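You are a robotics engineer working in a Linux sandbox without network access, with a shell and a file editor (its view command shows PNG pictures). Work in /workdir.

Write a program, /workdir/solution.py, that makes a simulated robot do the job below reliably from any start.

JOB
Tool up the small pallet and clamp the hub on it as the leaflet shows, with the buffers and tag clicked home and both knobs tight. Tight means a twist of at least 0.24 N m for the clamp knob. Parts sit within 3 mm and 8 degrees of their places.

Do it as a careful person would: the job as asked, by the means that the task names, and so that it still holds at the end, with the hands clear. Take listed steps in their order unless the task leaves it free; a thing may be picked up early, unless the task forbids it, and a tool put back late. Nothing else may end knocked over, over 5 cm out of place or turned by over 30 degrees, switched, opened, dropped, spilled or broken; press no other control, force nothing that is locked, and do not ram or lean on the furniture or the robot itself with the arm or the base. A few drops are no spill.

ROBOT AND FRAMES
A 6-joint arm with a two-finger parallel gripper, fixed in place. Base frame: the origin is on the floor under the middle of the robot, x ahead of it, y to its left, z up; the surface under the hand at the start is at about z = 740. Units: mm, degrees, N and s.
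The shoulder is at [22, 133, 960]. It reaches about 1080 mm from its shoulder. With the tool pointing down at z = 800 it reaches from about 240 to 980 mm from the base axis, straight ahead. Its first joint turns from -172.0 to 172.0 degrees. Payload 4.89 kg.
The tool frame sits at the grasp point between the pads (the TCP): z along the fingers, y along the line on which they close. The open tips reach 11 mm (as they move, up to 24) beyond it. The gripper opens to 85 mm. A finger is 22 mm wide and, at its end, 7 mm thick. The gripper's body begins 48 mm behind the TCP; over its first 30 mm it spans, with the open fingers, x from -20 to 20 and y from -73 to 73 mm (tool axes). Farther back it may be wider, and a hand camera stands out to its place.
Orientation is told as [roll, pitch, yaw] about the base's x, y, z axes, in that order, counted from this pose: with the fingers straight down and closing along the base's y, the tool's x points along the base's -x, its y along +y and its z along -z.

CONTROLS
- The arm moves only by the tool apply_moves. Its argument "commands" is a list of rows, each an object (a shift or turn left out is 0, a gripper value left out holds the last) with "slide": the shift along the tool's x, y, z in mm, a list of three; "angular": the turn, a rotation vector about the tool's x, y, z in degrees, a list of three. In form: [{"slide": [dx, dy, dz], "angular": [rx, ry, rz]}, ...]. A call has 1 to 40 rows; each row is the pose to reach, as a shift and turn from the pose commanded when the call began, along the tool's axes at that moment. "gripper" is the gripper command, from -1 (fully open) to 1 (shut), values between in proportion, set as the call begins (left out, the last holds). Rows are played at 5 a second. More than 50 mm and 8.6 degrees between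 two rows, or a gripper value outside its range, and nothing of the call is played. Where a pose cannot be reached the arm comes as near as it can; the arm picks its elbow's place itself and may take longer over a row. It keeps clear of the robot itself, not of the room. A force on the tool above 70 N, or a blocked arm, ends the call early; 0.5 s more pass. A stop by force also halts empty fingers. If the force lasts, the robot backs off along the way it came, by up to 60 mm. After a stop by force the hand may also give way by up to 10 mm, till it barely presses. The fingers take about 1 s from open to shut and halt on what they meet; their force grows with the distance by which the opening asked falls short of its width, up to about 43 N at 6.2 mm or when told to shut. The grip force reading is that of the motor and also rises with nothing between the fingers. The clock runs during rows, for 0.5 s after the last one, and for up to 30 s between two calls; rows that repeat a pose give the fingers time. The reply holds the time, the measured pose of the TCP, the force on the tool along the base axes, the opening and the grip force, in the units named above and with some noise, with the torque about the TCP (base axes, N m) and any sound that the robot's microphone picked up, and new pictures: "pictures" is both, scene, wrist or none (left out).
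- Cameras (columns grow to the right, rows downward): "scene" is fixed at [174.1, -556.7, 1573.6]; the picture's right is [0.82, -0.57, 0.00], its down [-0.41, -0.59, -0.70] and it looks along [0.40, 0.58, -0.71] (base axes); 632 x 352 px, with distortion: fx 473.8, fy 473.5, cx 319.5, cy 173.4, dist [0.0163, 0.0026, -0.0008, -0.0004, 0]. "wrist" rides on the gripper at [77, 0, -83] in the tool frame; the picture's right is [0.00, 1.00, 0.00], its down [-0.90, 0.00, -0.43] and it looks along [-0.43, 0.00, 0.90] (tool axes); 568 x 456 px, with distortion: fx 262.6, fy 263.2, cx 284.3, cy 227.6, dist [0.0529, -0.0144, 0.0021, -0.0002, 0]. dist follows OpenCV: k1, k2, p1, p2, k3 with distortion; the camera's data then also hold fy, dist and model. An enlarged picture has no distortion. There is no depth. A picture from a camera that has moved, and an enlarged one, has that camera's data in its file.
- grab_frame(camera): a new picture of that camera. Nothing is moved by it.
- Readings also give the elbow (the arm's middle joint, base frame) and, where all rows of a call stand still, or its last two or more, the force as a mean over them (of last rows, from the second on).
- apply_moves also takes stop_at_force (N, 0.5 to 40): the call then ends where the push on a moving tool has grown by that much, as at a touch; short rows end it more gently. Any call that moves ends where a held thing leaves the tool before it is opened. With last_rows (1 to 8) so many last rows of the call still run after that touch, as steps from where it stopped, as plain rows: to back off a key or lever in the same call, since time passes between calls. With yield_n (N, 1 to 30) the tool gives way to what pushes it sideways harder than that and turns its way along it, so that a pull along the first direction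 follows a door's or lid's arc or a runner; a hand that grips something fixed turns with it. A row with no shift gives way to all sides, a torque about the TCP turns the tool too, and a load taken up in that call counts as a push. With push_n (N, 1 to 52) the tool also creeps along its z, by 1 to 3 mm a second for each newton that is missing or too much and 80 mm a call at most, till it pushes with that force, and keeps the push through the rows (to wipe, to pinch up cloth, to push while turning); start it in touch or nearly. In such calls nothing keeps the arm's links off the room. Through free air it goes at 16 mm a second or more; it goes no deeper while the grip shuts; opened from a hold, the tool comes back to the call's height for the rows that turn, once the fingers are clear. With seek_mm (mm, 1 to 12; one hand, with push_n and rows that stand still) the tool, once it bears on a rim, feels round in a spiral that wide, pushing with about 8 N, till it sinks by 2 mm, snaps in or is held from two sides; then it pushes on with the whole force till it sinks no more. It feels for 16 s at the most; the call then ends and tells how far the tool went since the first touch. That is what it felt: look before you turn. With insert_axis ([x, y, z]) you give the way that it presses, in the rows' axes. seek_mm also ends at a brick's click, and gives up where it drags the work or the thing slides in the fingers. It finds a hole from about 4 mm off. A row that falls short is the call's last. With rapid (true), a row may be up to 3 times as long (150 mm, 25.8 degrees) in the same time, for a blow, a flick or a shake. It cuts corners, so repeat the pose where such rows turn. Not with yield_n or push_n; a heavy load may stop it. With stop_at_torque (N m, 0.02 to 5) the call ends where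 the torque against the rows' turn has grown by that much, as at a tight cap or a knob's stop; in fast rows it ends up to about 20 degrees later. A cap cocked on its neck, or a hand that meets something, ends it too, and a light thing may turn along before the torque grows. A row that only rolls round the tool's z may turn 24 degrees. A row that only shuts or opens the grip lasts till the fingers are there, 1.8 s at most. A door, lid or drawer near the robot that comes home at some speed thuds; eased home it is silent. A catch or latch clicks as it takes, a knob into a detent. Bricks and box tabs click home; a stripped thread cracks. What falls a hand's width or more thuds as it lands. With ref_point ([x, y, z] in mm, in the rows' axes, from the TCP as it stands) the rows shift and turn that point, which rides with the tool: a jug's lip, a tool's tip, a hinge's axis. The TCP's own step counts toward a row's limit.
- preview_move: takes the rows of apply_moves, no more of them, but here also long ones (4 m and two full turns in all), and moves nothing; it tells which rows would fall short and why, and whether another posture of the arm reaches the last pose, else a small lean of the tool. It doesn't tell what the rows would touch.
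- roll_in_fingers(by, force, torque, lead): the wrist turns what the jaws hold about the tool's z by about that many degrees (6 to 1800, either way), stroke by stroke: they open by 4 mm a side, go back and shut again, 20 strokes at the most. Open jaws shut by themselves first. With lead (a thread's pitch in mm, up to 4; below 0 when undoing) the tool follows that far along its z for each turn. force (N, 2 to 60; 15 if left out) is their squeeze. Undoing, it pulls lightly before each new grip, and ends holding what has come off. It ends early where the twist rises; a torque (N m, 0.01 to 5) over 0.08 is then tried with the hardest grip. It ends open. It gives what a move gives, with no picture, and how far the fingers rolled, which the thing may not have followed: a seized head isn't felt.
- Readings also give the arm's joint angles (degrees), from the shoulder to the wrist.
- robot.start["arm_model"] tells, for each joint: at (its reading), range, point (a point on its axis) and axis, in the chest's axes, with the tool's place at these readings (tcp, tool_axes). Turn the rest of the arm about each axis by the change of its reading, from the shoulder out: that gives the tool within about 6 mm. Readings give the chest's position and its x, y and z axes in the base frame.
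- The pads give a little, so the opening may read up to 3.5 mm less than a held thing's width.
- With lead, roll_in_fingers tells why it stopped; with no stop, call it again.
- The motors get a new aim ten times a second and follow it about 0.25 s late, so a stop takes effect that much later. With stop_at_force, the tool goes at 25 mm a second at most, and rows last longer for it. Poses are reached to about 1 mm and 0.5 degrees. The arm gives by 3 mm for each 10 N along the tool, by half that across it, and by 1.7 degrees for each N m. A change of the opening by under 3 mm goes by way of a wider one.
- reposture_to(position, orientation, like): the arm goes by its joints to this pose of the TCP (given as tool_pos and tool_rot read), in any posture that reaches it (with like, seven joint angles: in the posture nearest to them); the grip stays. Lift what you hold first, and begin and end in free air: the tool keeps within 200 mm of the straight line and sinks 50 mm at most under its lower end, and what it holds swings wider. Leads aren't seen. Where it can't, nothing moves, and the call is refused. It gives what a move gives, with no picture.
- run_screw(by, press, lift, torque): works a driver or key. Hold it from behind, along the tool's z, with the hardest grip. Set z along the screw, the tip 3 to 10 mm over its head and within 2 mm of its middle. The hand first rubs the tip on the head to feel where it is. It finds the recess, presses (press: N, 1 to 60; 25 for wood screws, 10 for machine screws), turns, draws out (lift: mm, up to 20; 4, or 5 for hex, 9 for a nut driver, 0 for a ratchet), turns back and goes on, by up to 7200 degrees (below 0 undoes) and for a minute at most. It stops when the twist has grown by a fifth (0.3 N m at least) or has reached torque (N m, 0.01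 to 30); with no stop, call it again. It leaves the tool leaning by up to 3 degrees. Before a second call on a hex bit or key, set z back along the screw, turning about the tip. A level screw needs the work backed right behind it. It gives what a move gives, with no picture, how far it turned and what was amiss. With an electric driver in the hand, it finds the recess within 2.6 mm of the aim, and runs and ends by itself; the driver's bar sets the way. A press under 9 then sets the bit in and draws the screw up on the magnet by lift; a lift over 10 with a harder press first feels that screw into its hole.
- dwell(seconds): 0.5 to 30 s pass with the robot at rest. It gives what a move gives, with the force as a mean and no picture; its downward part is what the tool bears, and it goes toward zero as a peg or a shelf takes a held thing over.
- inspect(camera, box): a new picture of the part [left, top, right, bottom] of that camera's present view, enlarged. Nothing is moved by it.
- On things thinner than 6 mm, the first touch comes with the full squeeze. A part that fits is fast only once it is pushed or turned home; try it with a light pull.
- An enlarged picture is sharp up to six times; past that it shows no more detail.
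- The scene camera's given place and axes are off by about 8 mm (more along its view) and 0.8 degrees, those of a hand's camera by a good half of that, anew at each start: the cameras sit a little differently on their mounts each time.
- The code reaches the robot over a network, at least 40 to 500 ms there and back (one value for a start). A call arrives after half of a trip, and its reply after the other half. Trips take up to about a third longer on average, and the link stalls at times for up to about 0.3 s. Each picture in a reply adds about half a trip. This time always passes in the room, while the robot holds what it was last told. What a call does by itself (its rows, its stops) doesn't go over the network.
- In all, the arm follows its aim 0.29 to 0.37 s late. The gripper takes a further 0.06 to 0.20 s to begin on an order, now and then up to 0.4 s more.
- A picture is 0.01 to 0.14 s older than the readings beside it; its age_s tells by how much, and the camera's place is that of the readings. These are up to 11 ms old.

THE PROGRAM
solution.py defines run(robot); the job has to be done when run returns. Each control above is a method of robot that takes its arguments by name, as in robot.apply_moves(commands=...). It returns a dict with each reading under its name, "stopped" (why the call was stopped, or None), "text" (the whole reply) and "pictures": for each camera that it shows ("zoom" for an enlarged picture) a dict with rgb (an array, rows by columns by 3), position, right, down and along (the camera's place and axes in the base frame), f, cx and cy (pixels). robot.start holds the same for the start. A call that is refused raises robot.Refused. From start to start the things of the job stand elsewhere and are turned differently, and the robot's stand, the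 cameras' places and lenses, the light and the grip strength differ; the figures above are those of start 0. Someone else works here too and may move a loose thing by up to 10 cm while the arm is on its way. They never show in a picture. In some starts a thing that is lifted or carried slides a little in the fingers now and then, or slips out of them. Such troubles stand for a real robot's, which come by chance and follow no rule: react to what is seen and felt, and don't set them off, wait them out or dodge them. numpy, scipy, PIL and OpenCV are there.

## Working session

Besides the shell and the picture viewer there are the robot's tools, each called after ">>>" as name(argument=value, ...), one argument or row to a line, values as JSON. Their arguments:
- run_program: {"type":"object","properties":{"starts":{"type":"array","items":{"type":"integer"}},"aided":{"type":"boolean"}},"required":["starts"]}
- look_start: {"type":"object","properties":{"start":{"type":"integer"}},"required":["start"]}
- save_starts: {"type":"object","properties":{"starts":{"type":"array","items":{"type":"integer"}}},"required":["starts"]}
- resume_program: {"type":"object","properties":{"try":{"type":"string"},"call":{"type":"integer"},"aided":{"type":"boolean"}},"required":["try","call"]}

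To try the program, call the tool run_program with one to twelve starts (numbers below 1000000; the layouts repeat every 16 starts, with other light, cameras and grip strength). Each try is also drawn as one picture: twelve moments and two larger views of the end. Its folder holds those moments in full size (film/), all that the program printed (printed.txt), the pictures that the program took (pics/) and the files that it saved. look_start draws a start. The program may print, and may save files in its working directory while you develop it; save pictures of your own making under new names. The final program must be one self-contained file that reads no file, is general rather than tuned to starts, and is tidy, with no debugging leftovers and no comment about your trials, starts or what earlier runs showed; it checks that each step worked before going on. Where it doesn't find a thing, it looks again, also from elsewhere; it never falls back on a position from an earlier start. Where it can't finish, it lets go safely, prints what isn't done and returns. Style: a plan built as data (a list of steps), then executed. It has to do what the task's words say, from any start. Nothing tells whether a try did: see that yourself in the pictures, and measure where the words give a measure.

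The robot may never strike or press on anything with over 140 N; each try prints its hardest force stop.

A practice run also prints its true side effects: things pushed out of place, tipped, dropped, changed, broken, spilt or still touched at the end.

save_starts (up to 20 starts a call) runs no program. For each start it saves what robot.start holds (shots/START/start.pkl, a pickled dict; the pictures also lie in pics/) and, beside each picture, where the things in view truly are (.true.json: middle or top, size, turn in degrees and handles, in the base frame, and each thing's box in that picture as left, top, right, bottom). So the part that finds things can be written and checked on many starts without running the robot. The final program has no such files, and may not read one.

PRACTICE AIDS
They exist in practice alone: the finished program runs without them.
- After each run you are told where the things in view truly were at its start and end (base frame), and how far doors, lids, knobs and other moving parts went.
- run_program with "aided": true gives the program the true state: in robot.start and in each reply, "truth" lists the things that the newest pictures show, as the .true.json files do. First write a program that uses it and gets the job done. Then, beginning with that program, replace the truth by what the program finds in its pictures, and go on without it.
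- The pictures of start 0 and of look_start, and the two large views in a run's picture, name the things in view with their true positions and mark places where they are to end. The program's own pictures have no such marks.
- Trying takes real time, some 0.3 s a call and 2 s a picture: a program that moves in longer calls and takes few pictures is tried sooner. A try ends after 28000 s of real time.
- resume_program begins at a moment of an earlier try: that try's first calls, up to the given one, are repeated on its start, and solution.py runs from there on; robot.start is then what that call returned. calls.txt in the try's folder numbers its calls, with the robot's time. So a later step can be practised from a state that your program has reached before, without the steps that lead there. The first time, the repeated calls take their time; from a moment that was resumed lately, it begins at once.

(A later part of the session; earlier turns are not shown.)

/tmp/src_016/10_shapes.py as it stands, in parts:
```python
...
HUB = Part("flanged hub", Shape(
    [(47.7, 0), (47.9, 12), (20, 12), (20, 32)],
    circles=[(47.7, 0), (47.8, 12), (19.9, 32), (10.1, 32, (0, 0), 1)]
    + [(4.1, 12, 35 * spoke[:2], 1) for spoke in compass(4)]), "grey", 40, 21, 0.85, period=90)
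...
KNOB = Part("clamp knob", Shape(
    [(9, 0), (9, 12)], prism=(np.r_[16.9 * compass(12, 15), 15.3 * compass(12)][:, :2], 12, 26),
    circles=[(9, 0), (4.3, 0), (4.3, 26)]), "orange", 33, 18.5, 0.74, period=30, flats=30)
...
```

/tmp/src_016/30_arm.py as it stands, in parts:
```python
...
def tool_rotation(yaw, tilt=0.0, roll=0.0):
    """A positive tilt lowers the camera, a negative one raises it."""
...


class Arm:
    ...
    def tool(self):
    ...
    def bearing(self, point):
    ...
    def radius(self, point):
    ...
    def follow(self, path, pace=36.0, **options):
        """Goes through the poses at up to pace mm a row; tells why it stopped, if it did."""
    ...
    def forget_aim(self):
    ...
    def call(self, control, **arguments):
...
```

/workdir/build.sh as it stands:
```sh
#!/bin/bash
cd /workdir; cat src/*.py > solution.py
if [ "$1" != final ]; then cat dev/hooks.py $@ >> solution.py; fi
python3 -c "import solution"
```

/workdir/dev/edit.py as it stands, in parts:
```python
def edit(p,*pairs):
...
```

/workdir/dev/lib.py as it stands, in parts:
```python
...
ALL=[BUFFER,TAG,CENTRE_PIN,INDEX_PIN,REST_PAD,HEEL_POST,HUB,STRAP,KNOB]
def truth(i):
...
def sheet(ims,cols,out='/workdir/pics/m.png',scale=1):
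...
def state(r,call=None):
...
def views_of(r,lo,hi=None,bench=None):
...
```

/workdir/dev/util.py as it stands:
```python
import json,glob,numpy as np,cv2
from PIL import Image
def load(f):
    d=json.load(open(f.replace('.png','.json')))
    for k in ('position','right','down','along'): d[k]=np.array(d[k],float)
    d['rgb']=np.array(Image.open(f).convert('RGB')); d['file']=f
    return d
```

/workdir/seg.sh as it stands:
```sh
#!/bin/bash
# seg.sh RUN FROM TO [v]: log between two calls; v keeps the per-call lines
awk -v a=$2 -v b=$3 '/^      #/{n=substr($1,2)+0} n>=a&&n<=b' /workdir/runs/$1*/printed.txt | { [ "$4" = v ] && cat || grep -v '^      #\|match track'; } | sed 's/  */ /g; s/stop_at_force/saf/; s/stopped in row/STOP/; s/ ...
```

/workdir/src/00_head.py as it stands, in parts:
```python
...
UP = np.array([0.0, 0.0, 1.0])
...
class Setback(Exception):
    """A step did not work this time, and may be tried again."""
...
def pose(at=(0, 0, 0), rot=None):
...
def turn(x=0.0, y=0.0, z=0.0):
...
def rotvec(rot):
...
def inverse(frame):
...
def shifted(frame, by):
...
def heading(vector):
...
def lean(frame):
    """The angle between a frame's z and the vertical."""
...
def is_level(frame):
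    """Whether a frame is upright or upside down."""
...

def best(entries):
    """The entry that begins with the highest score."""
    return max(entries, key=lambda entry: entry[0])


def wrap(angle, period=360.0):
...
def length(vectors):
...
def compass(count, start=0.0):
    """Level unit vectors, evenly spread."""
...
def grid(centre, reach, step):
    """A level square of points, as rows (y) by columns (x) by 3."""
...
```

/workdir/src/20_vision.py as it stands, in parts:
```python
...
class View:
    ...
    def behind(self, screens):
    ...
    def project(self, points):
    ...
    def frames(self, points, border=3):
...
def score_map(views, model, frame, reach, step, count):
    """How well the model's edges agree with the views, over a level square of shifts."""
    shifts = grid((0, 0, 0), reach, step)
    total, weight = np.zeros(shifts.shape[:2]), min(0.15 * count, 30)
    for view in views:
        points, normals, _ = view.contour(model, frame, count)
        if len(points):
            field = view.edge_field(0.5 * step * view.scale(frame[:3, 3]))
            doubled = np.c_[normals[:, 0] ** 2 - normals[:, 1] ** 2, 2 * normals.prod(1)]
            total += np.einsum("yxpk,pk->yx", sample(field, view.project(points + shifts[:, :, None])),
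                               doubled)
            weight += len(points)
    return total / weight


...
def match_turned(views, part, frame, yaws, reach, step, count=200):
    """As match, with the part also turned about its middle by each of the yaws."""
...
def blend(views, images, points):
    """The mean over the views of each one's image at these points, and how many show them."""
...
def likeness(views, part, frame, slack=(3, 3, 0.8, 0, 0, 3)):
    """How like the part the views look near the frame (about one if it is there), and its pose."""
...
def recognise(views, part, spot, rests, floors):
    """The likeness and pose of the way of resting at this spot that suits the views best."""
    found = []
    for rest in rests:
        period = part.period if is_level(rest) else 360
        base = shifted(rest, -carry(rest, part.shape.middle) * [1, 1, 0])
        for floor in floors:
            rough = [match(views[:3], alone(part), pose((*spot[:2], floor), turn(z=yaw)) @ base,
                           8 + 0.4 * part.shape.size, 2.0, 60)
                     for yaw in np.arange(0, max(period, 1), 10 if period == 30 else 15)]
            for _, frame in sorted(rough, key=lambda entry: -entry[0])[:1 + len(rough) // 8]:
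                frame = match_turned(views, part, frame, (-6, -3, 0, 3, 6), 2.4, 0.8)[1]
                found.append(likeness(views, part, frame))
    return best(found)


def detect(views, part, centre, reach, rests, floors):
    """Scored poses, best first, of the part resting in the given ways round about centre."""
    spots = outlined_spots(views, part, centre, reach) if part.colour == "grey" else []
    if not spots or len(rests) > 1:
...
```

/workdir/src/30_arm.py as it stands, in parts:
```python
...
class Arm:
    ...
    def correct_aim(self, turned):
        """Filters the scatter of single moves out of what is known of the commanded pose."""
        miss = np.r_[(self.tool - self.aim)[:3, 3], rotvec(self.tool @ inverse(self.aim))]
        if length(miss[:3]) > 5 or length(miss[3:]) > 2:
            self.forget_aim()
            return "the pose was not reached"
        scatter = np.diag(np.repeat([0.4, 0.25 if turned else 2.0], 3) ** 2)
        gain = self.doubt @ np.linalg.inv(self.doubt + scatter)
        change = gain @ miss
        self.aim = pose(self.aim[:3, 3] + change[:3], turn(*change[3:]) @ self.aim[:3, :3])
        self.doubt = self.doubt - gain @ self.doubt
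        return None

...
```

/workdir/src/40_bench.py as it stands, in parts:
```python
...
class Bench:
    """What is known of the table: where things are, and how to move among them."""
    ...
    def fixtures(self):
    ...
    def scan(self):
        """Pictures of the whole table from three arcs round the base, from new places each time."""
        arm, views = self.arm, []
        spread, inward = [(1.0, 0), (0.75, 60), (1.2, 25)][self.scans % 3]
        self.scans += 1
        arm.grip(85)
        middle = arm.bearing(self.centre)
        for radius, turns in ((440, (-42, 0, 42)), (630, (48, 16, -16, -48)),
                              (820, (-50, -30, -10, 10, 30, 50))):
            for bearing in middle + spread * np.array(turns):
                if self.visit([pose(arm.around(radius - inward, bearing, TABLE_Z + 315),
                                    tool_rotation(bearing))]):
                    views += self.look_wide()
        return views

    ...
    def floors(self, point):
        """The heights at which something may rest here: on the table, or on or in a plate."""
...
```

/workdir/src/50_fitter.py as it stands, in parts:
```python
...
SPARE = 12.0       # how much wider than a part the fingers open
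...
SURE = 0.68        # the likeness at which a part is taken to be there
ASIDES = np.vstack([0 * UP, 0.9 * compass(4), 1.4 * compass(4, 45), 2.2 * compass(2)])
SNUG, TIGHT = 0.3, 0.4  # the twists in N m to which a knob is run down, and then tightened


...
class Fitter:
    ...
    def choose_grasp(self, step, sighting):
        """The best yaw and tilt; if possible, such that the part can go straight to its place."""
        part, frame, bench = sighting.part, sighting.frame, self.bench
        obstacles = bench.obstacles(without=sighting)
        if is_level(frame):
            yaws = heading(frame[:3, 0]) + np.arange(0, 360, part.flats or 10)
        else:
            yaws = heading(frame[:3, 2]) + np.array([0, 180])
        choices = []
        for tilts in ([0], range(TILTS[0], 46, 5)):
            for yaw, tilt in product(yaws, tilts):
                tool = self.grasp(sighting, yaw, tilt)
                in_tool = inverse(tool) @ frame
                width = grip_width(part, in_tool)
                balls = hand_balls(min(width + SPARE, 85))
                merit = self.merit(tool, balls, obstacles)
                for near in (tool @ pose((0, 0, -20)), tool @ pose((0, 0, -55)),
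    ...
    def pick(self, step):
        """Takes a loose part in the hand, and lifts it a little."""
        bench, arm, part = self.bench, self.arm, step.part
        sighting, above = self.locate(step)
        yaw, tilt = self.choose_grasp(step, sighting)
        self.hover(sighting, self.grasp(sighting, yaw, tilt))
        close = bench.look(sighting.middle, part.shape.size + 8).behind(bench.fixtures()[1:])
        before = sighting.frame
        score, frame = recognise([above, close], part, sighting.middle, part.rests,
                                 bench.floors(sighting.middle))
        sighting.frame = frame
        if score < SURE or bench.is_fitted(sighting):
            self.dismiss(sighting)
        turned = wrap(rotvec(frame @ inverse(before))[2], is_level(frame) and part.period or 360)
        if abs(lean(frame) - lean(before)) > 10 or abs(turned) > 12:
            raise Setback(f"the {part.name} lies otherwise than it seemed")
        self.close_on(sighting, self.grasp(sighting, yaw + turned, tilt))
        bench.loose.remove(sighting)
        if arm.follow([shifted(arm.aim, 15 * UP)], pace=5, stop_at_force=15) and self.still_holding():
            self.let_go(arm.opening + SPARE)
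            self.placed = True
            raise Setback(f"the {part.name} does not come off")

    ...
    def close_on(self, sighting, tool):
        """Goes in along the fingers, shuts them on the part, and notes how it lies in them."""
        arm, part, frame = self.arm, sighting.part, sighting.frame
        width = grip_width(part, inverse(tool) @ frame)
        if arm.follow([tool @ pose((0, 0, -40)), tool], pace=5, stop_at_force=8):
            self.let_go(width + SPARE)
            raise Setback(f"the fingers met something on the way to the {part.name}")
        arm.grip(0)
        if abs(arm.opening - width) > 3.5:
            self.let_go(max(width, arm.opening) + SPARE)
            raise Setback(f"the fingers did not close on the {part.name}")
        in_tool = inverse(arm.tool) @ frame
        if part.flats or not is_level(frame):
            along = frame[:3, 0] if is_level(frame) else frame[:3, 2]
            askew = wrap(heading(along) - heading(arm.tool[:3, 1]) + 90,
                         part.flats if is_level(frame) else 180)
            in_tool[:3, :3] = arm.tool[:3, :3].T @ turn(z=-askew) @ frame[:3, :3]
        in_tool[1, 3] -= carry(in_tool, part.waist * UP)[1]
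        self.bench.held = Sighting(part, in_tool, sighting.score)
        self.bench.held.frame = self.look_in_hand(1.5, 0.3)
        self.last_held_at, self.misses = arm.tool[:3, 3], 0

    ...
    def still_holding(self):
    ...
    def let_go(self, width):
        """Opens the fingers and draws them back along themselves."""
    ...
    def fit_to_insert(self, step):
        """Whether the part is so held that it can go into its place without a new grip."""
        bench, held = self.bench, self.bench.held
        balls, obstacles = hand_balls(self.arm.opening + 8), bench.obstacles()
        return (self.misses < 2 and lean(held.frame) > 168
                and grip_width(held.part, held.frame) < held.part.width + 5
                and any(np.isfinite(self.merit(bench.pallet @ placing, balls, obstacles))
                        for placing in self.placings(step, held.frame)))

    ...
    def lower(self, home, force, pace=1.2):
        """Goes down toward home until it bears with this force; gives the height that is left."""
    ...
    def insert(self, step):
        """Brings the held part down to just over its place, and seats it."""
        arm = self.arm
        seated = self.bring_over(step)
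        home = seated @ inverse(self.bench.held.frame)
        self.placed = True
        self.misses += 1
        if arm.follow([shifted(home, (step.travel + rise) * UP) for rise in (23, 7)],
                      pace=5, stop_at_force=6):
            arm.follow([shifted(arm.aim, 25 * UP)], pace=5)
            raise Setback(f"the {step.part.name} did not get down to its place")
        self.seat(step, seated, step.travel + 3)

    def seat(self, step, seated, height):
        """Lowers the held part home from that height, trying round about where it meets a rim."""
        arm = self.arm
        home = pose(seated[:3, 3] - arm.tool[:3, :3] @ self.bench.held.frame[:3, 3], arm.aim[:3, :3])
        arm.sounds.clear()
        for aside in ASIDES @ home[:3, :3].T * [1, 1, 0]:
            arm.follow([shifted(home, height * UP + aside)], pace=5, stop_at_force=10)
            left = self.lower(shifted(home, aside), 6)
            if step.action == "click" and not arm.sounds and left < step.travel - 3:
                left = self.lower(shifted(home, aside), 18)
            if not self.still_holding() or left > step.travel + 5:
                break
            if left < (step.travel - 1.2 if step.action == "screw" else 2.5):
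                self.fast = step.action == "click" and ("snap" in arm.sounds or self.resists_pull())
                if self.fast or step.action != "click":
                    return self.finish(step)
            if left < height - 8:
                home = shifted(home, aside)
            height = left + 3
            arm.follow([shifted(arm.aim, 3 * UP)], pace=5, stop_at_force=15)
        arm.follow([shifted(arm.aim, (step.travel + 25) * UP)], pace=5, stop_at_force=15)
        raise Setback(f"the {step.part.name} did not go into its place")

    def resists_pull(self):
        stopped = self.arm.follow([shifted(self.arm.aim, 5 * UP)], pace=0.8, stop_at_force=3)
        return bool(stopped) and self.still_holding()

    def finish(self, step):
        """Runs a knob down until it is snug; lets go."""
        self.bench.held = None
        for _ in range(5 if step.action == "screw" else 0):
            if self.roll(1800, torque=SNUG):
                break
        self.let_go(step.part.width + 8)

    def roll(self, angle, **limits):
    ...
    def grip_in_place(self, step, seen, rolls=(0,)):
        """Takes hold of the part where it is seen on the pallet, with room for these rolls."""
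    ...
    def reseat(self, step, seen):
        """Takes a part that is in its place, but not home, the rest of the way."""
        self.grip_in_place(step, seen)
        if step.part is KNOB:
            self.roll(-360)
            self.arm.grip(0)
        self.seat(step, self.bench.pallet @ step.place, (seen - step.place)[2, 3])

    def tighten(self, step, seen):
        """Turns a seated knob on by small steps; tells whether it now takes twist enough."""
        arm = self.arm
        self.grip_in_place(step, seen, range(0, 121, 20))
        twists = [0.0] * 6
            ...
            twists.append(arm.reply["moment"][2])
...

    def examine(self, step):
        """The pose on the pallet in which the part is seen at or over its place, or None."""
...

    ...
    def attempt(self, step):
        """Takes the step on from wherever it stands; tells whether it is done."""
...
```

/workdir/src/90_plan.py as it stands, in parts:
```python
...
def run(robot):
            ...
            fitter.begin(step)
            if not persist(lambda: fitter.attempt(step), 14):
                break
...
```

```bash
cd /workdir && grep -h 'roll_' runs/017_start4/printed.txt runs/017_start9/printed.txt runs/017_start5/printed.txt | cut -c1-330 | sed 's/  */ /g'; cat dev/edit.py
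```

```text
 #550 t1064.4 roll_ 0 {'by': 1800, 'force': 25, 'lead': 1.25, 'torque': 0.3} [545.6, 314.3, 839.0] [-0.2, 0.2, -129.0] F [-0.1, 0.2, -0.1] Mz -0.03 o 50.7 {'fingers rolled': 1130.0, 'strokes': 7}
 #551 t1131.0 roll_ 0 {'by': 1800, 'force': 25, 'lead': 1.25, 'torque': 0.3} [545.7, 315.0, 838.0] [0.9, 0.5, -128.5] F [0.3, 0.5, -0.2] Mz -0.02 o 50.7 {'fingers rolled': 900.0, 'strokes': 6}
 #552 t1167.6 roll_ 0 {'by': 1800, 'force': 25, 'lead': 1.25, 'torque': 0.3} [545.7, 314.7, 837.9] [-0.6, -0.6, 39.2] F [0.4, 0.4, -0.1] Mz -0.02 o 49.1 the twist at the wrist rose to the torque asked for {'fingers rolled': 181.0, 'strokes': 4}
 #576 t1273.7 roll_ 0 {'by': 1800, 'force': 25, 'lead': 1.25, 'torque': 0.3} [567.9, 188.5, 836.9] [-0.3, 0.1, -149.7] F [-0.3, -0.4, 0.1] Mz -0.03 o 50.4 {'fingers rolled': 970.0, 'strokes': 6}
 #577 t1340.9 roll_ 0 {'by': 1800, 'force': 25, 'lead': 1.25, 'torque': 0.3} [567.7, 188.7, 835.6] [0.9, -0.1, -149.1] F [0.7, 1.2, 0.8] Mz 0.02 o 50.4 {'fingers rolled': 900.0, 'strokes': 6}
 #578 t1379.7 roll_ 0 {'by': 1800, 'force': 25, 'lead': 1.25, 'torque': 0.3} [568.0, 188.3, 835.0] [-0.3, -0.7, -58.6] F [-0.5, 0.6, 0.6] Mz -0.01 o 49.3 the twist at the wrist rose to the torque asked for {'fingers rolled': 302.0, 'strokes': 4}
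 #583 t1062.2 roll_ 0 {'by': 1800, 'force': 25, 'lead': 1.25, 'torque': 0.3} [603.7, 354.3, 835.7] [0.2, 0.4, -130.8] F [0.4, 0.8, -0.6] Mz -0.02 o 49.2 {'fingers rolled': 1210.0, 'strokes': 7}
 #584 t1130.5 roll_ 0 {'by': 1800, 'force': 25, 'lead': 1.25, 'torque': 0.3} [603.3, 354.0, 832.7] [0.2, 0.4, -129.8] F [0.7, -0.2, 0.5] Mz -0.01 o 49.2 {'fingers rolled': 900.0, 'strokes': 6}
 #585 t1157.2 roll_ 0 {'by': 1800, 'force': 25, 'lead': 1.25, 'torque': 0.3} [603.6, 354.2, 832.6] [-0.2, -0.3, -12.3] F [-0.8, 0.4, -0.1] Mz 0.0 o 49.2 the twist at the wrist rose to the torque asked for {'fingers rolled': 103.0, 'strokes': 3}
 #609 t1259.8 roll_ 0 {'by': 1800, 'force': 25, 'lead': 1.25, 'torque': 0.3} [731.1, 352.1, 836.4] [0.6, -0.7, -130.5] F [0.9, 0.3, 0.2] Mz 0.0 o 49.2 {'fingers rolled': 1030.0, 'strokes': 7}
 #610 t1328.4 roll_ 0 {'by': 1800, 'force': 25, 'lead': 1.25, 'torque': 0.3} [731.3, 351.9, 832.8] [0.1, -0.6, -130.3] F [-0.3, 0.4, -0.9] Mz -0.01 o 49.2 {'fingers rolled': 900.0, 'strokes': 6}
 #611 t1367.3 roll_ 0 {'by': 1800, 'force': 25, 'lead': 1.25, 'torque': 0.3} [731.6, 352.1, 832.5] [-0.1, 0.5, 22.9] F [0.6, 0.1, -0.4] Mz 0.0 o 49.2 the twist at the wrist rose to the torque asked for {'fingers rolled': 252.0, 'strokes': 4}
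 #681 t1335.2 roll_ 0 {'by': 1800, 'force': 25, 'lead': 1.25, 'torque': 0.3} [710.7, 360.5, 836.3] [-0.2, -0.7, -129.7] F [0.5, 0.0, 0.6] Mz 0.0 o 48.8 {'fingers rolled': 1120.0, 'strokes': 7}
 #682 t1403.7 roll_ 0 {'by': 1800, 'force': 25, 'lead': 1.25, 'torque': 0.3} [710.4, 360.4, 833.4] [-0.1, -0.4, -129.2] F [0.3, 0.9, 0.4] Mz -0.01 o 48.8 {'fingers rolled': 900.0, 'strokes': 6}
 #683 t1440.8 roll_ 0 {'by': 1800, 'force': 25, 'lead': 1.25, 'torque': 0.3} [710.8, 360.2, 833.0] [0.6, 0.2, 21.5] F [0.4, -0.5, 0.3] Mz 0.02 o 48.8 the twist at the wrist rose to the torque asked for {'fingers rolled': 181.0, 'strokes': 4}
 #707 t1544.2 roll_ 0 {'by': 1800, 'force': 25, 'lead': 1.25, 'torque': 0.3} [710.3, 234.5, 835.6] [7.7, -1.7, -140.0] F [-0.3, -0.4, 0.4] Mz -0.01 o 48.8 {'fingers rolled': 800.0, 'strokes': 5}
 #708 t1604.5 roll_ 0 {'by': 1800, 'force': 25, 'lead': 1.25, 'torque': 0.3} [710.0, 234.3, 834.0] [7.8, -1.7, -140.1] F [-0.5, -1.6, -1.4] Mz 0.0 o 50.9 {'fingers rolled': 720.0, 'strokes': 5}
 #709 t1672.8 roll_ 0 {'by': 1800, 'force': 25, 'lead': 1.25, 'torque': 0.3} [709.4, 234.4, 831.6] [-5.6, -6.4, -23.9] F [0.0, -0.8, -0.1] Mz 0.02 o 50.2 the twist at the wrist rose to the torque asked for {'fingers rolled': 639.0, 'strokes': 6}
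def edit(p,*pairs):
    import glob
    p=glob.glob('/workdir/src/'+p+'*')[0] if '/' not in p else p
    s=open(p).read()
    for a,b in pairs:
        if isinstance(a,tuple): i=s.index(a[0]); j=s.index(a[1],i) if a[1] else len(s); s=s[:i]+b+s[j:]
        else: assert a in s,a; s=s.replace(a,b)
    open(p,'w').write(s)
```

```bash
cd /workdir && ./seg.sh 017_start5 688 716 v | cut -c1-170; grep -h 'inhand' runs/01[5-7]*/printed.txt | python3 -c "
import sys,re
import numpy as np
for l in sys.stdin:
    m=re.findall(r'ax\[\s*(\S+)\s+(\S+?)\s*\]',l)
    if len(m)==2:
        a=np.array(m,float)
        if np.abs(a[0]-a[1]).max()>2.5: print(re.sub(' +',' ',l.strip()))
"
```

```text
 #688 pic197
 match track_pallet 0.78 [0. 0. 0.]
 match track_pallet 0.76 [0. 0. 0.]
 pallet [710.7 295.6 740.7] lean0.0 yaw-90.0
 match examine likeness 1.03 [710.2 359.5 796.4] lean0.0 yaw-69.5
 examine [0. 0. 0.] 0.7
== clamp knob (64, 0) call 688 t1448.3 cpu144
 grasp [17.49 8. ] r 935
 #689 t1450.6 apply 1 {'gripper': -1.0} [692.5, 351.7, 915.3] [0.6, 0.2, 21.5] F [0.5, -0.5, -0.1] Mz 0.0 o 85.2 
 #690 t1453.8 apply 11 {} [801.6, 539.6, 892.5] [-0.2, -7.9, 17.7] F [-0.3, 0.3, 0.5] Mz -0.02 o 85.2 
 #691 pic198
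 match locate likeness 1.04 [820. 546. 740.2] lean0.0 yaw18.7
 grasp [17.49 8. ] r 936
 #692 t1456.2 apply 1 {'gripper': -0.06} [801.5, 539.6, 892.8] [-0.2, -7.9, 17.7] F [-0.2, -0.7, 0.1] Mz -0.03 o 45.2 
 #693 t1458.5 apply 7 {} [809.7, 543.6, 826.1] [-0.2, -7.9, 17.7] F [0.6, 0.2, -0.5] Mz -0.01 o 45.2 
 #694 pic199
 match pick likeness 1.12 [819.9 546. 740.4] lean0.0 yaw18.9
 #695 t1463.3 apply 12 {'saf': 8} [817.9, 545.0, 775.3] [-0.2, -7.9, 18.8] F [-0.1, 0.8, -1.0] Mz 0.01 o 45.2 
 #696 t1465.0 apply 1 {'gripper': 1.0} [817.8, 545.0, 775.4] [-0.2, -8.0, 18.8] F [0.3, 0.1, 0.7] Mz 0.03 o 32.9 
 #697 pic200
 inhand 0 [ 2.3 0.32 35.11] ax[-7.9 -0.2] yaw-180.0 exp [ 2.55 0.06 35. ] ax[-8. -0.2] yaw-180.0
 #698 t1467.1 apply 4 {'saf': 15} [818.0, 545.0, 790.2] [-0.2, -8.0, 18.8] F [0.0, 0.0, -0.4] Mz 0.02 o 32.9 
 #699 t1471.4 apply 16 {} [737.0, 186.7, 939.6] [-0.2, -7.9, -59.8] F [0.1, 0.0, -0.6] Mz 0.0 o 32.9 
 #700 pic201
 match track_pallet 0.75 [0. 0. 0.]
 match track_pallet 0.77 [0. 0. 0.]
 pallet [711.3 295.6 741.1] lean0.0 yaw-90.2
 #701 t1474.2 apply 7 {} [710.3, 233.9, 870.9] [-0.3, -7.8, -60.2] F [0.7, 0.3, 0.3] Mz 0.01 o 32.9 
 #702 pic202
 match track_pallet 0.62 [0. 0. 0.]
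 match track_pallet 0.77 [0. 0. 0.]
 match track_pallet 0.65 [0. 0. 0.]
 pallet [711.5 296.1 741.9] lean0.0 yaw-90.3
 #703 pic203
 inhand 0 [ 2.32 0.3 35.16] ax[-8.4 -0.2] yaw-180.0 exp [ 2.3 0.32 35.11] ax[-7.9 -0.2] yaw-180.0
 #704 t1477.6 apply 6 {'saf': 6} [709.6, 234.4, 849.0] [-0.3, -7.8, -60.2] F [0.5, -0.3, 0.4] Mz -0.03 o 32.9 
 #705 t1478.7 apply 1 {'saf': 10} [709.6, 234.4, 845.1] [-0.3, -7.8, -60.2] F [-0.4, -0.3, -0.3] Mz 0.01 o 32.9 
 #706 t1481.1 apply 14 {'saf': 6} [709.3, 234.0, 837.6] [-0.3, -7.8, -60.2] F [1.0, 0.2, 0.1] Mz 0.01 o 32.9 STOP 8
 lower left 4.59 xy [-0.49 -0.19] []
 #707 t1544.2 roll_ 0 {'by': 1800, 'force': 25, 'lead': 1.25, 'torque': 0.3} [710.3, 234.5, 835.6] [7.7, -1.7, -140.0] F [-0.3, -0.4, 0.4] Mz -0.01 o 48.8 {'fingers rolle
 #708 t1604.5 roll_ 0 {'by': 1800, 'force': 25, 'lead': 1.25, 'torque': 0.3} [710.0, 234.3, 834.0] [7.8, -1.7, -140.1] F [-0.5, -1.6, -1.4] Mz 0.0 o 50.9 {'fingers rolled
 #709 t1672.8 roll_ 0 {'by': 1800, 'force': 25, 'lead': 1.25, 'torque': 0.3} [709.4, 234.4, 831.6] [-5.6, -6.4, -23.9] F [0.0, -0.8, -0.1] Mz 0.02 o 50.2 the twist at the
 #710 t1674.3 apply 1 {'gripper': 0.04} [709.4, 234.4, 831.7] [-5.6, -6.4, -23.9] F [1.0, -0.1, 0.0] Mz -0.03 o 41.6 
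 #711 t1676.8 apply 8 {} [705.7, 240.6, 875.8] [-5.6, -6.4, -23.9] F [0.5, -0.7, 0.0] Mz 0.01 o 41.6 
 #712 t1678.8 apply 5 {} [687.2, 254.1, 912.2] [-5.6, -6.4, -23.9] F [-0.4, -0.3, -0.1] Mz -0.01 o 41.6 
 #713 t1680.5 apply 1 {'gripper': -1.0} [687.3, 254.1, 912.1] [-5.6, -6.4, -23.9] F [-0.6, -0.5, 0.2] Mz 0.01 o 84.7 
 #714 pic204
 match track_pallet 0.74 [-1. 0. 0.]
 match track_pallet 0.74 [0. 0. 0.]
 pallet [711. 295.9 740.2] lean0.0 yaw-90.2
 match examine likeness 1.04 [710.4 232.5 796.2] lean0.0 yaw-83.8
 examine [0. 0. 0.] 0.71
== clamp knob (-64, 0) call 714 t1680.5 cpu147
 #715 t1684.3 apply 9 {} [686.9, 382.3, 911.3] [-5.6, -6.4, -23.8] F [0.9, 0.3, -0.3] Mz 0.01 o 84.7 
 #716 t1685.4 apply 1 {'gripper': -1.0} [687.1, 382.1, 911.5] [-5.6, -6.4, -23.8] F [0.3, -0.3, 0.0] Mz 0.01 o 84.7 
inhand 0.45 [-4.78 -0.72 48.48] ax[2.1 0. ] yaw-119.9 exp [-1.93 -0.8 47.66] ax[-0.5 0. ] yaw-119.9
inhand 0.26 [-1.41 -0.22 39.2 ] ax[ 4.1 -0.2] yaw-179.8 exp [-0.39 -0.33 38.62] ax[ 1.1 -0.2] yaw-179.8
inhand 0 [ 2.03 0.31 39.14] ax[-6.4 -0. ] yaw-150.1 exp [ 0. 0.24 38.78] ax[ 0.2 -0. ] yaw-150.3
```

```bash
cd /workdir && cp -r src /tmp/src_017 && python3 - <<'EOF'
exec(open('/workdir/dev/edit.py').read())
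edit('00',('def best(entries):','''def facing(frame):
    """The heading of a level frame's x, or else of its z."""
    return heading(frame[:3, 0 if is_level(frame) else 2])


def best(entries):'''))
edit('20',('''                found.append(likeness(views, part, frame))
    return best(found)
''','''                found.append(likeness(views, part, frame))
    score, frame = best(found)
    if score > 0.45 and is_level(frame) and 0 < part.period < 360:
        frame = match_turned(views, part, frame, np.arange(0, part.period, 3), 0, 0.8, None)[1]
        return likeness(views, part, frame)
    return score, frame
'''),
('min(0.15 * count, 30)','min(0.15 * count, 30)'))
edit('20',('np.arange(0, part.period, 3), 0, 0.8, None)','np.arange(0, part.period, 3), 0, 0.8)'))
edit('30',('''        if length(miss[:3]) > 5 or length(miss[3:]) > 2:''','''        if length(miss[:3]) > 4 + 3 * np.sqrt(np.trace(self.doubt[:3, :3])) or length(miss[3:]) > 2:'''))
edit('50',
('''ASIDES = np.vstack([0 * UP, 0.9 * compass(4), 1.4 * compass(4, 45), 2.2 * compass(2)])
SNUG, TIGHT = 0.3, 0.4  # the twists in N m to which a knob is run down, and then tightened
''','''TIGHT = 0.29       # the twist in N m that a knob has to take, with a margin for the sensor's noise
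'''),
('''        if is_level(frame):
            yaws = heading(frame[:3, 0]) + np.arange(0, 360, part.flats or 10)
        else:
            yaws = heading(frame[:3, 2]) + np.array([0, 180])
''','''        yaws = facing(frame) + np.arange(0, 360, (part.flats or 10) if is_level(frame) else 180)
'''),
('''        turned = wrap(rotvec(frame @ inverse(before))[2], is_level(frame) and part.period or 360)
''','''        period = part.period if is_level(frame) else 360
        turned = wrap(facing(frame) - facing(before), period) if period else 0
'''),
('''        if part.flats or not is_level(frame):
            along = frame[:3, 0] if is_level(frame) else frame[:3, 2]
            askew = wrap(heading(along) - heading(arm.tool[:3, 1]) + 90,
                         part.flats if is_level(frame) else 180)
''','''        flats = part.flats if is_level(frame) else 180
        if flats:
            askew = wrap(facing(frame) - heading(arm.tool[:3, 1]) + 90, flats)
'''),
('''        return (self.misses < 2 and lean(held.frame) > 168
''','''        return (self.misses < 2 and lean(held.frame) > (177 if step.action == "screw" else 168)
'''),
('''        if arm.follow([shifted(home, (step.travel + rise) * UP) for rise in (23, 7)],''','''        if arm.follow([shifted(home, (step.travel + rise) * UP) for rise in (23, 5)],'''),
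(('''        self.seat(step, seated, step.travel + 3)''','    def resists_pull'),'''        self.seat(step, seated)

    def seat(self, step, seated):
        """Lowers the held part home, feeling its way past any rim that it meets."""
        arm = self.arm
        home = pose(seated[:3, 3] - arm.tool[:3, :3] @ self.bench.held.frame[:3, 3], arm.aim[:3, :3])
        arm.sounds.clear()
        lowest, failures = np.inf, 0
        while failures < 4:
            left = self.lower(home, 5)
            if step.action == "click" and not arm.sounds and left < step.travel - 3:
                left = self.lower(home, 18)
            if not self.still_holding() or left > step.travel + 5:
                break
            if left < (step.travel - 1.5 if step.action == "screw" else 2.0):
                self.fast = step.action == "click" and ("snap" in arm.sounds or self.resists_pull())
                if self.fast or step.action != "click":
                    return self.finish(step)
            lowest, failures = (left, 0) if left < lowest - 2 else (lowest, failures + 1)
            self.rub(1.2 + 0.4 * failures)
            home[:2, 3] = arm.tool[:2, 3]
        arm.follow([shifted(arm.aim, (step.travel + 25) * UP)], pace=5, stop_at_force=15)
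        raise Setback(f"the {step.part.name} did not go into its place")

    def rub(self, radius):
        """Sinks by 2 mm in a spiral that widens to this radius, rocking a little as it goes."""
        aim, path = self.arm.aim, []
        for share in np.linspace(0, 1, 40):
            aside = radius * (0.25 + 0.75 * share) * compass(1, 1200 * share)[0]
            rock = pose(rot=turn(z=0.7 * radius * np.sin(4 * np.pi * share)))
            path.append(shifted(aim @ rock, aside - 2 * share * UP))
        self.arm.follow(path + [shifted(aim, -2 * UP)], pace=0.6 * radius, stop_at_force=12)

'''),
('''            if self.roll(1800, torque=SNUG):''','''            if self.roll(1800, torque=TIGHT):'''),
('''        self.seat(step, self.bench.pallet @ step.place, (seen - step.place)[2, 3])''','''        self.seat(step, self.bench.pallet @ step.place)'''),
(('''        """Turns a seated knob on by small steps''','    def examine'),'''        """Turns a seated knob on until it is well tight or the fingers slip; tells if it is tight."""
        arm = self.arm
        self.grip_in_place(step, seen, range(0, 91, 15))
        twists, taken, shut = [0.0] * 3, 0.0, arm.opening
        while len(twists) < 60 and taken < (TIGHT if arm.opening > shut + 0.9 else 1.4 * TIGHT):
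            arm.call("apply_moves", commands=[{"angular": [0, 0, 1.5]}])
            twists.append(arm.reply["moment"][2])
            taken = max(taken, np.mean(twists[-3:]))
        arm.forget_aim()
        self.let_go(KNOB.width + SPARE)
        return taken >= TIGHT

'''))
edit('90',('fitter.attempt(step), 14)','fitter.attempt(step), 24)'))
EOF
grep -h 'lower left' runs/01[2-7]*/printed.txt >/dev/null; for p in "corner" "data" "index" "centre" "rest" "heel" "flanged" "clamp"; do echo -n "$p: "; cat runs/01[2-7]*/printed.txt | awk -v p=$p '/^== /{on=($2==p); first=1} on&&/lower left/{printf "%s%.1f", (first?" | ":","), $3; first=0}' | cut -c1-700; echo; done
```

```text
corner:  | -0.4 | 26.5,10.0,10.9,10.3,10.0 | 9.4,9.3,9.3,9.3,9.3 | 9.4,9.4,10.0,9.2,9.6 | 9.2,9.2,10.2,9.4,9.8 | 9.3,9.6,10.3,9.5,9.6 | 9.3,9.2,10.4,9.5,9.3 | -0.2 | 26.6,9.6,9.6,9.8,9.4 | 10.4,9.7,9.4,9.6,9.9 | 9.7,9.6,9.4,9.5,12.0 | 9.5,9.5,9.4,9.5,11.9 | 11.3,11.6,11.6,11.7,11.6 | 12.1,11.9,12.0,11.9,12.0 | 0.0 | 26.3,15.2,15.1,15.3,15.3 | 16.3,16.3,16.2,16.1,16.1 | 16.2,16.1,16.3,16.3,16.3 | 16.4,16.2,16.3,16.3,16.3 | 16.3,16.3,16.1,16.4,16.4 | 16.6,16.4,16.2,16.4,16.2 | -1.1 | 26.9,11.2,11.3,11.8,11.4 | 11.0,10.9,11.0,10.9,11.3 | 10.9,10.9,10.9,10.8,11.6 | 10.8,10.8,10.7,10.7,11.7 | 14.5,14.5,14.4,14.4,14.5 | 13.6,13.6,13.8,13.8,13.6 | -0.3 | -0.2 | -0.7 | -0.7 | -0.7 | -0.2 | -0.3 | -0.4 | -0.

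data:  | 0.1 | 0.3 | 0.6 | -0.3 | -0.0 | 0.6 | -0.5 | -0.9 | 0.5 | 0.0 | 0.7 | 0.5 | 0.6

index:  | -0.6 | -1.2 | -0.8 | -0.6 | -0.7 | -0.8 | -0.8 | -0.8 | -1.4 | -0.7 | -1.0 | -0.4 | -1.5

centre:  | -0.9 | -0.3 | -0.9 | 18.2,18.2,17.6,17.5,17.3 | 16.0,16.0,15.8,15.7,15.5 | 15.6,15.4,15.3,14.7,13.7 | 13.2,13.2,13.2,13.3,13.3 | 2.4,10.2,12.3,2.8,2.6 | -0.0 | -0.8 | -0.8 | -0.3 | -0.7 | -0.7 | -1.1 | -0.5 | -0.7 | -0.7

rest:  | -1.7 | -1.9 | -1.7 | -0.9 | -1.2 | -1.8 | -1.5 | -2.3 | -1.7 | -0.8 | -2.5 | -2.4 | -1.2 | 7.9,7.8,8.0,-2.2 | -1.4 | -1.7 | -1.6 | -1.5 | -0.7 | -1.0 | 8.9,-1.0 | -1.2 | -2.7 | -0.2 | -1.3 | -1.0 | 11.1,9.1,11.2,11.2,11.2,11.2,11.1,11.2,1.3 | -2.0 | -1.0 | -1.3 | -1.7 | 7.0,8.8,-1.1 | -0.4 | -1.3 | -1.3 | 6.5,-0.8

heel:  | -0.4 | -1.2 | -0.9 | -0.7 | -0.3 | -1.6 | 0.7 | 0.0 | -0.6 | 0.2 | -1.4 | -1.3 | -0.8 | -0.5 | -0.4 | 0.4 | -0.8 | -1.2 | -0.9 | -1.4 | 8.0,8.7,-0.2 | -1.5 | -1.3

flanged:  | -0.0 | -0.0 | -0.1 | -0.2 | -0.4 | -0.1 | -0.6 | 5.8,6.3,6.1,6.2,6.2,6.2,6.2,6.2,6.3,6.9,6.0 | 6.1,5.6,5.6,5.6,5.8,5.9,5.5,5.5,6.1,6.3,6.1 | -0.4 | -0.2 | -0.7 | -0.6 | -0.2

clamp:  | 6.1 | 6.1 | 6.3 | 6.3 | 6.0 | 7.2 | 6.0 | 5.7 | 6.8 | 6.5 | 8.3,8.3,8.4,5.7 | 6.2 | 6.5 | 7.1 | 6.5 | 6.7 | 6.8 | 6.1 | 8.4,8.4,8.4,5.8 | 4.6 | 9.4,9.7,9.7,6.8 | 6.1 | 6.2 | 6.3
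```

```bash
cd /workdir && python3 - <<'EOF'
exec(open('/workdir/dev/edit.py').read())
edit('50',('step.travel - 1.5 if step.action == "screw" else 2.0','step.travel - 1.2 if step.action == "screw" else 2.5'))
EOF
cat > /tmp/t_hub.py <<'EOF'
exec(open('/workdir/dev/lib.py').read())
for r,ranges in (('017_start11',[(586,592),(592,598),(598,604),(610,616),(622,628),(628,634)]),('017_start5',[(370,377),(377,383),(383,389),(412,418)])):
    for lo,hi in ranges:
        b=state(r,lo).bench; V=views_of(r,lo+1,hi,b); s=[x for x in b.loose if x.part is HUB][0]
        t=time.time(); sc,fr=recognise(V,HUB,s.middle,HUB.rests,b.floors(s.middle))
        print(r,lo,len(V),round(sc,2),fr[:3,3],round(facing(fr)%90,1),round(time.time()-t,1))
b=state('017_start5',52).bench; V=views_of('017_start5',1,41,b); print(len(V))
P=np.array([835.,704,756]); print([ (v.project(P).round(), v.rgb.shape[:2]) for v in V if v.frames(P,-60)])
t=time.time(); print([(round(s,2),f[:3,3].round()) for s,f in detect([v.behind(b.fixtures()[1:]) for v in V],HUB,b.centre,750,[pose()],b.floors)[:4]],time.time()-t)
EOF
python3 /tmp/t_hub.py
```

```text
017_start11 586 2 1.11 [502.93 572.9  741.15] 69.9 0.5
017_start11 592 2 1.09 [502.9  572.77 741.11] 69.9 0.5
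017_start11 598 2 1.08 [502.98 573.02 740.78] 69.9 0.5
017_start11 610 2 1.09 [502.7  573.03 741.04] 69.9 0.5
017_start11 622 2 1.09 [502.98 572.92 741.27] 69.9 0.5
017_start11 628 2 1.09 [502.9  573.01 740.99] 69.8 0.5
017_start5 370 2 1.07 [835.82 704.68 740.68] 7.5 0.5
017_start5 377 2 1.09 [836.05 704.73 740.96] 7.5 0.4
017_start5 383 2 1.03 [836.07 704.64 740.67] 7.5 0.5
017_start5 412 2 1.09 [560.53 497.33 741.08] 74.9 0.4
26
[(array([170., 469.]), (453, 568)), (array([305., 453.]), (453, 568))]
[(np.float64(0.27), array([ 976., -446.,  741.])), (np.float64(0.26), array([ 949., -222.,  740.])), (np.float64(0.22), array([917., 322., 741.])), (np.float64(0.22), array([1101.,  204.,  741.]))] 11.241177797317505
```

```bash
cd /workdir && cat > /tmp/t_cov.py <<'EOF'
exec(open('/workdir/dev/lib.py').read())
b=state('017_start5',52).bench; ims=[]
print(b.arm.shoulder)
for lo,hi in ((1,41),(331,370)):
    V=views_of('017_start5',lo,hi,b)
    print([(round(b.arm.radius(v.tool[:3,3])),round(b.arm.bearing(v.tool[:3,3]))) for v in V[::2]])
    G=grid((600,250,756),800,2.5)
    V=[v.behind(b.fixtures()[1:]) for v in V]
    im=np.dstack([blend(V,[v.rgb[...,k].copy() for v in V],G)[0] for k in range(3)]); cnt=blend(V,[v.rgb[...,0].copy() for v in V],G)[1]
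    im[(cnt>0.5)&(cnt<1.5)]*=[1,.6,.6]
    ims.append(np.clip(im,0,255).astype(np.uint8)[::-1])
print(b.arm.radius(np.array([835,704,756.])),b.arm.bearing(np.array([835,704,756.])))
sheet(ims,2)
R=[]
for i in range(16):
    st=pickle.load(open(f'/workdir/shots/{i}/start.pkl','rb'))
    class Rb: start=st
    bb=Bench(Rb,[])
    P=np.array([t['centre'] for t in truth(i) if t['name'] in [p.name for p in ALL]])
    rr=bb.arm.radius(P); be=np.array([bb.arm.bearing(p) for p in P])-bb.arm.bearing(bb.centre)
    print(i,bb.arm.shoulder.round(),rr.min().round(),rr.max().round(),be.min().round(),be.max().round())
EOF
python3 /tmp/t_cov.py
```

```text
[ 60.    0.1 960. ]
[(440, -17), (440, 25), (440, 67), (629, 73), (629, 41), (630, 9), (630, -23), (820, -25), (820, -5), (820, 15), (819, 35), (819, 55), (819, 75)]
[(381, -7), (379, 25), (379, 56), (570, 61), (570, 37), (570, 13), (569, -11), (760, -13), (760, 2), (760, 17), (760, 32), (759, 47), (760, 62)]
1046.9480455113328 42.24755176590327
0 [ 60.  -0. 960.] 411.0 819.0 -37.0 29.0
1 [ 60.  -0. 960.] 428.0 935.0 -40.0 39.0
2 [ 60.   0. 960.] 421.0 898.0 -50.0 22.0
3 [ 60.  -0. 960.] 477.0 976.0 -33.0 31.0
4 [ 60.   0. 960.] 408.0 916.0 -38.0 34.0
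5 [ 60.   0. 960.] 453.0 1048.0 -38.0 29.0
6 [ 60.   0. 960.] 430.0 995.0 -26.0 32.0
7 [ 60.  -0. 960.] 488.0 1030.0 -41.0 20.0
8 [ 60.  -0. 960.] 432.0 880.0 -38.0 29.0
9 [ 60.  -0. 960.] 464.0 1041.0 -33.0 26.0
10 [ 60.  -0. 960.] 409.0 885.0 -35.0 41.0
11 [ 60.   0. 960.] 417.0 997.0 -38.0 28.0
12 [ 60.  -0. 960.] 493.0 973.0 -37.0 33.0
13 [ 60.  -0. 960.] 370.0 1015.0 -49.0 26.0
14 [ 60.   0. 960.] 434.0 896.0 -37.0 33.0
15 [ 60.  -0. 960.] 367.0 1000.0 -41.0 25.0
```

View /workdir/pics/m.png

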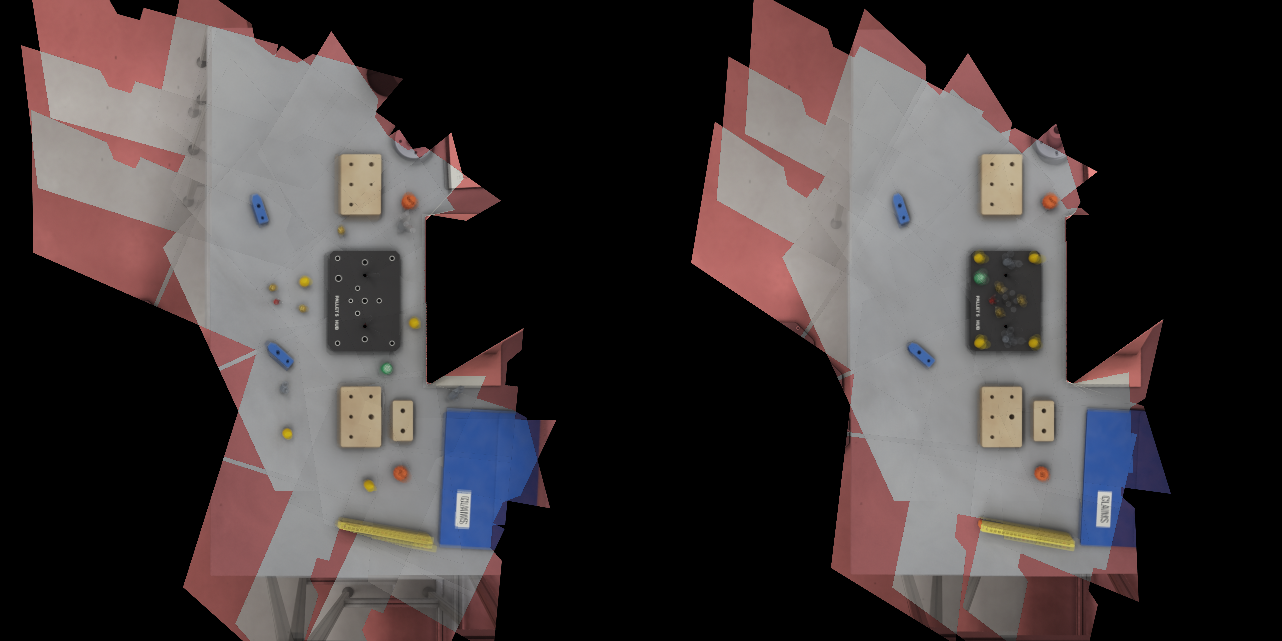

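```bash
cd /workdir && python3 - <<'EOF'
exec(open('/workdir/dev/edit.py').read())
edit('40',('''        for radius, turns in ((440, (-42, 0, 42)), (630, (48, 16, -16, -48)),
                              (820, (-50, -30, -10, 10, 30, 50))):''','''        for radius, tilt, turns in ((440, 0, (-42, 0, 42)), (640, 0, (48, 16, -16, -48)),
                                    (830, 11, (-50, -30, -10, 10, 30, 50))):'''),
('tool_rotation(bearing))]):','tool_rotation(bearing, tilt))]):'))
EOF
./build.sh
```

```text
(no output)
```

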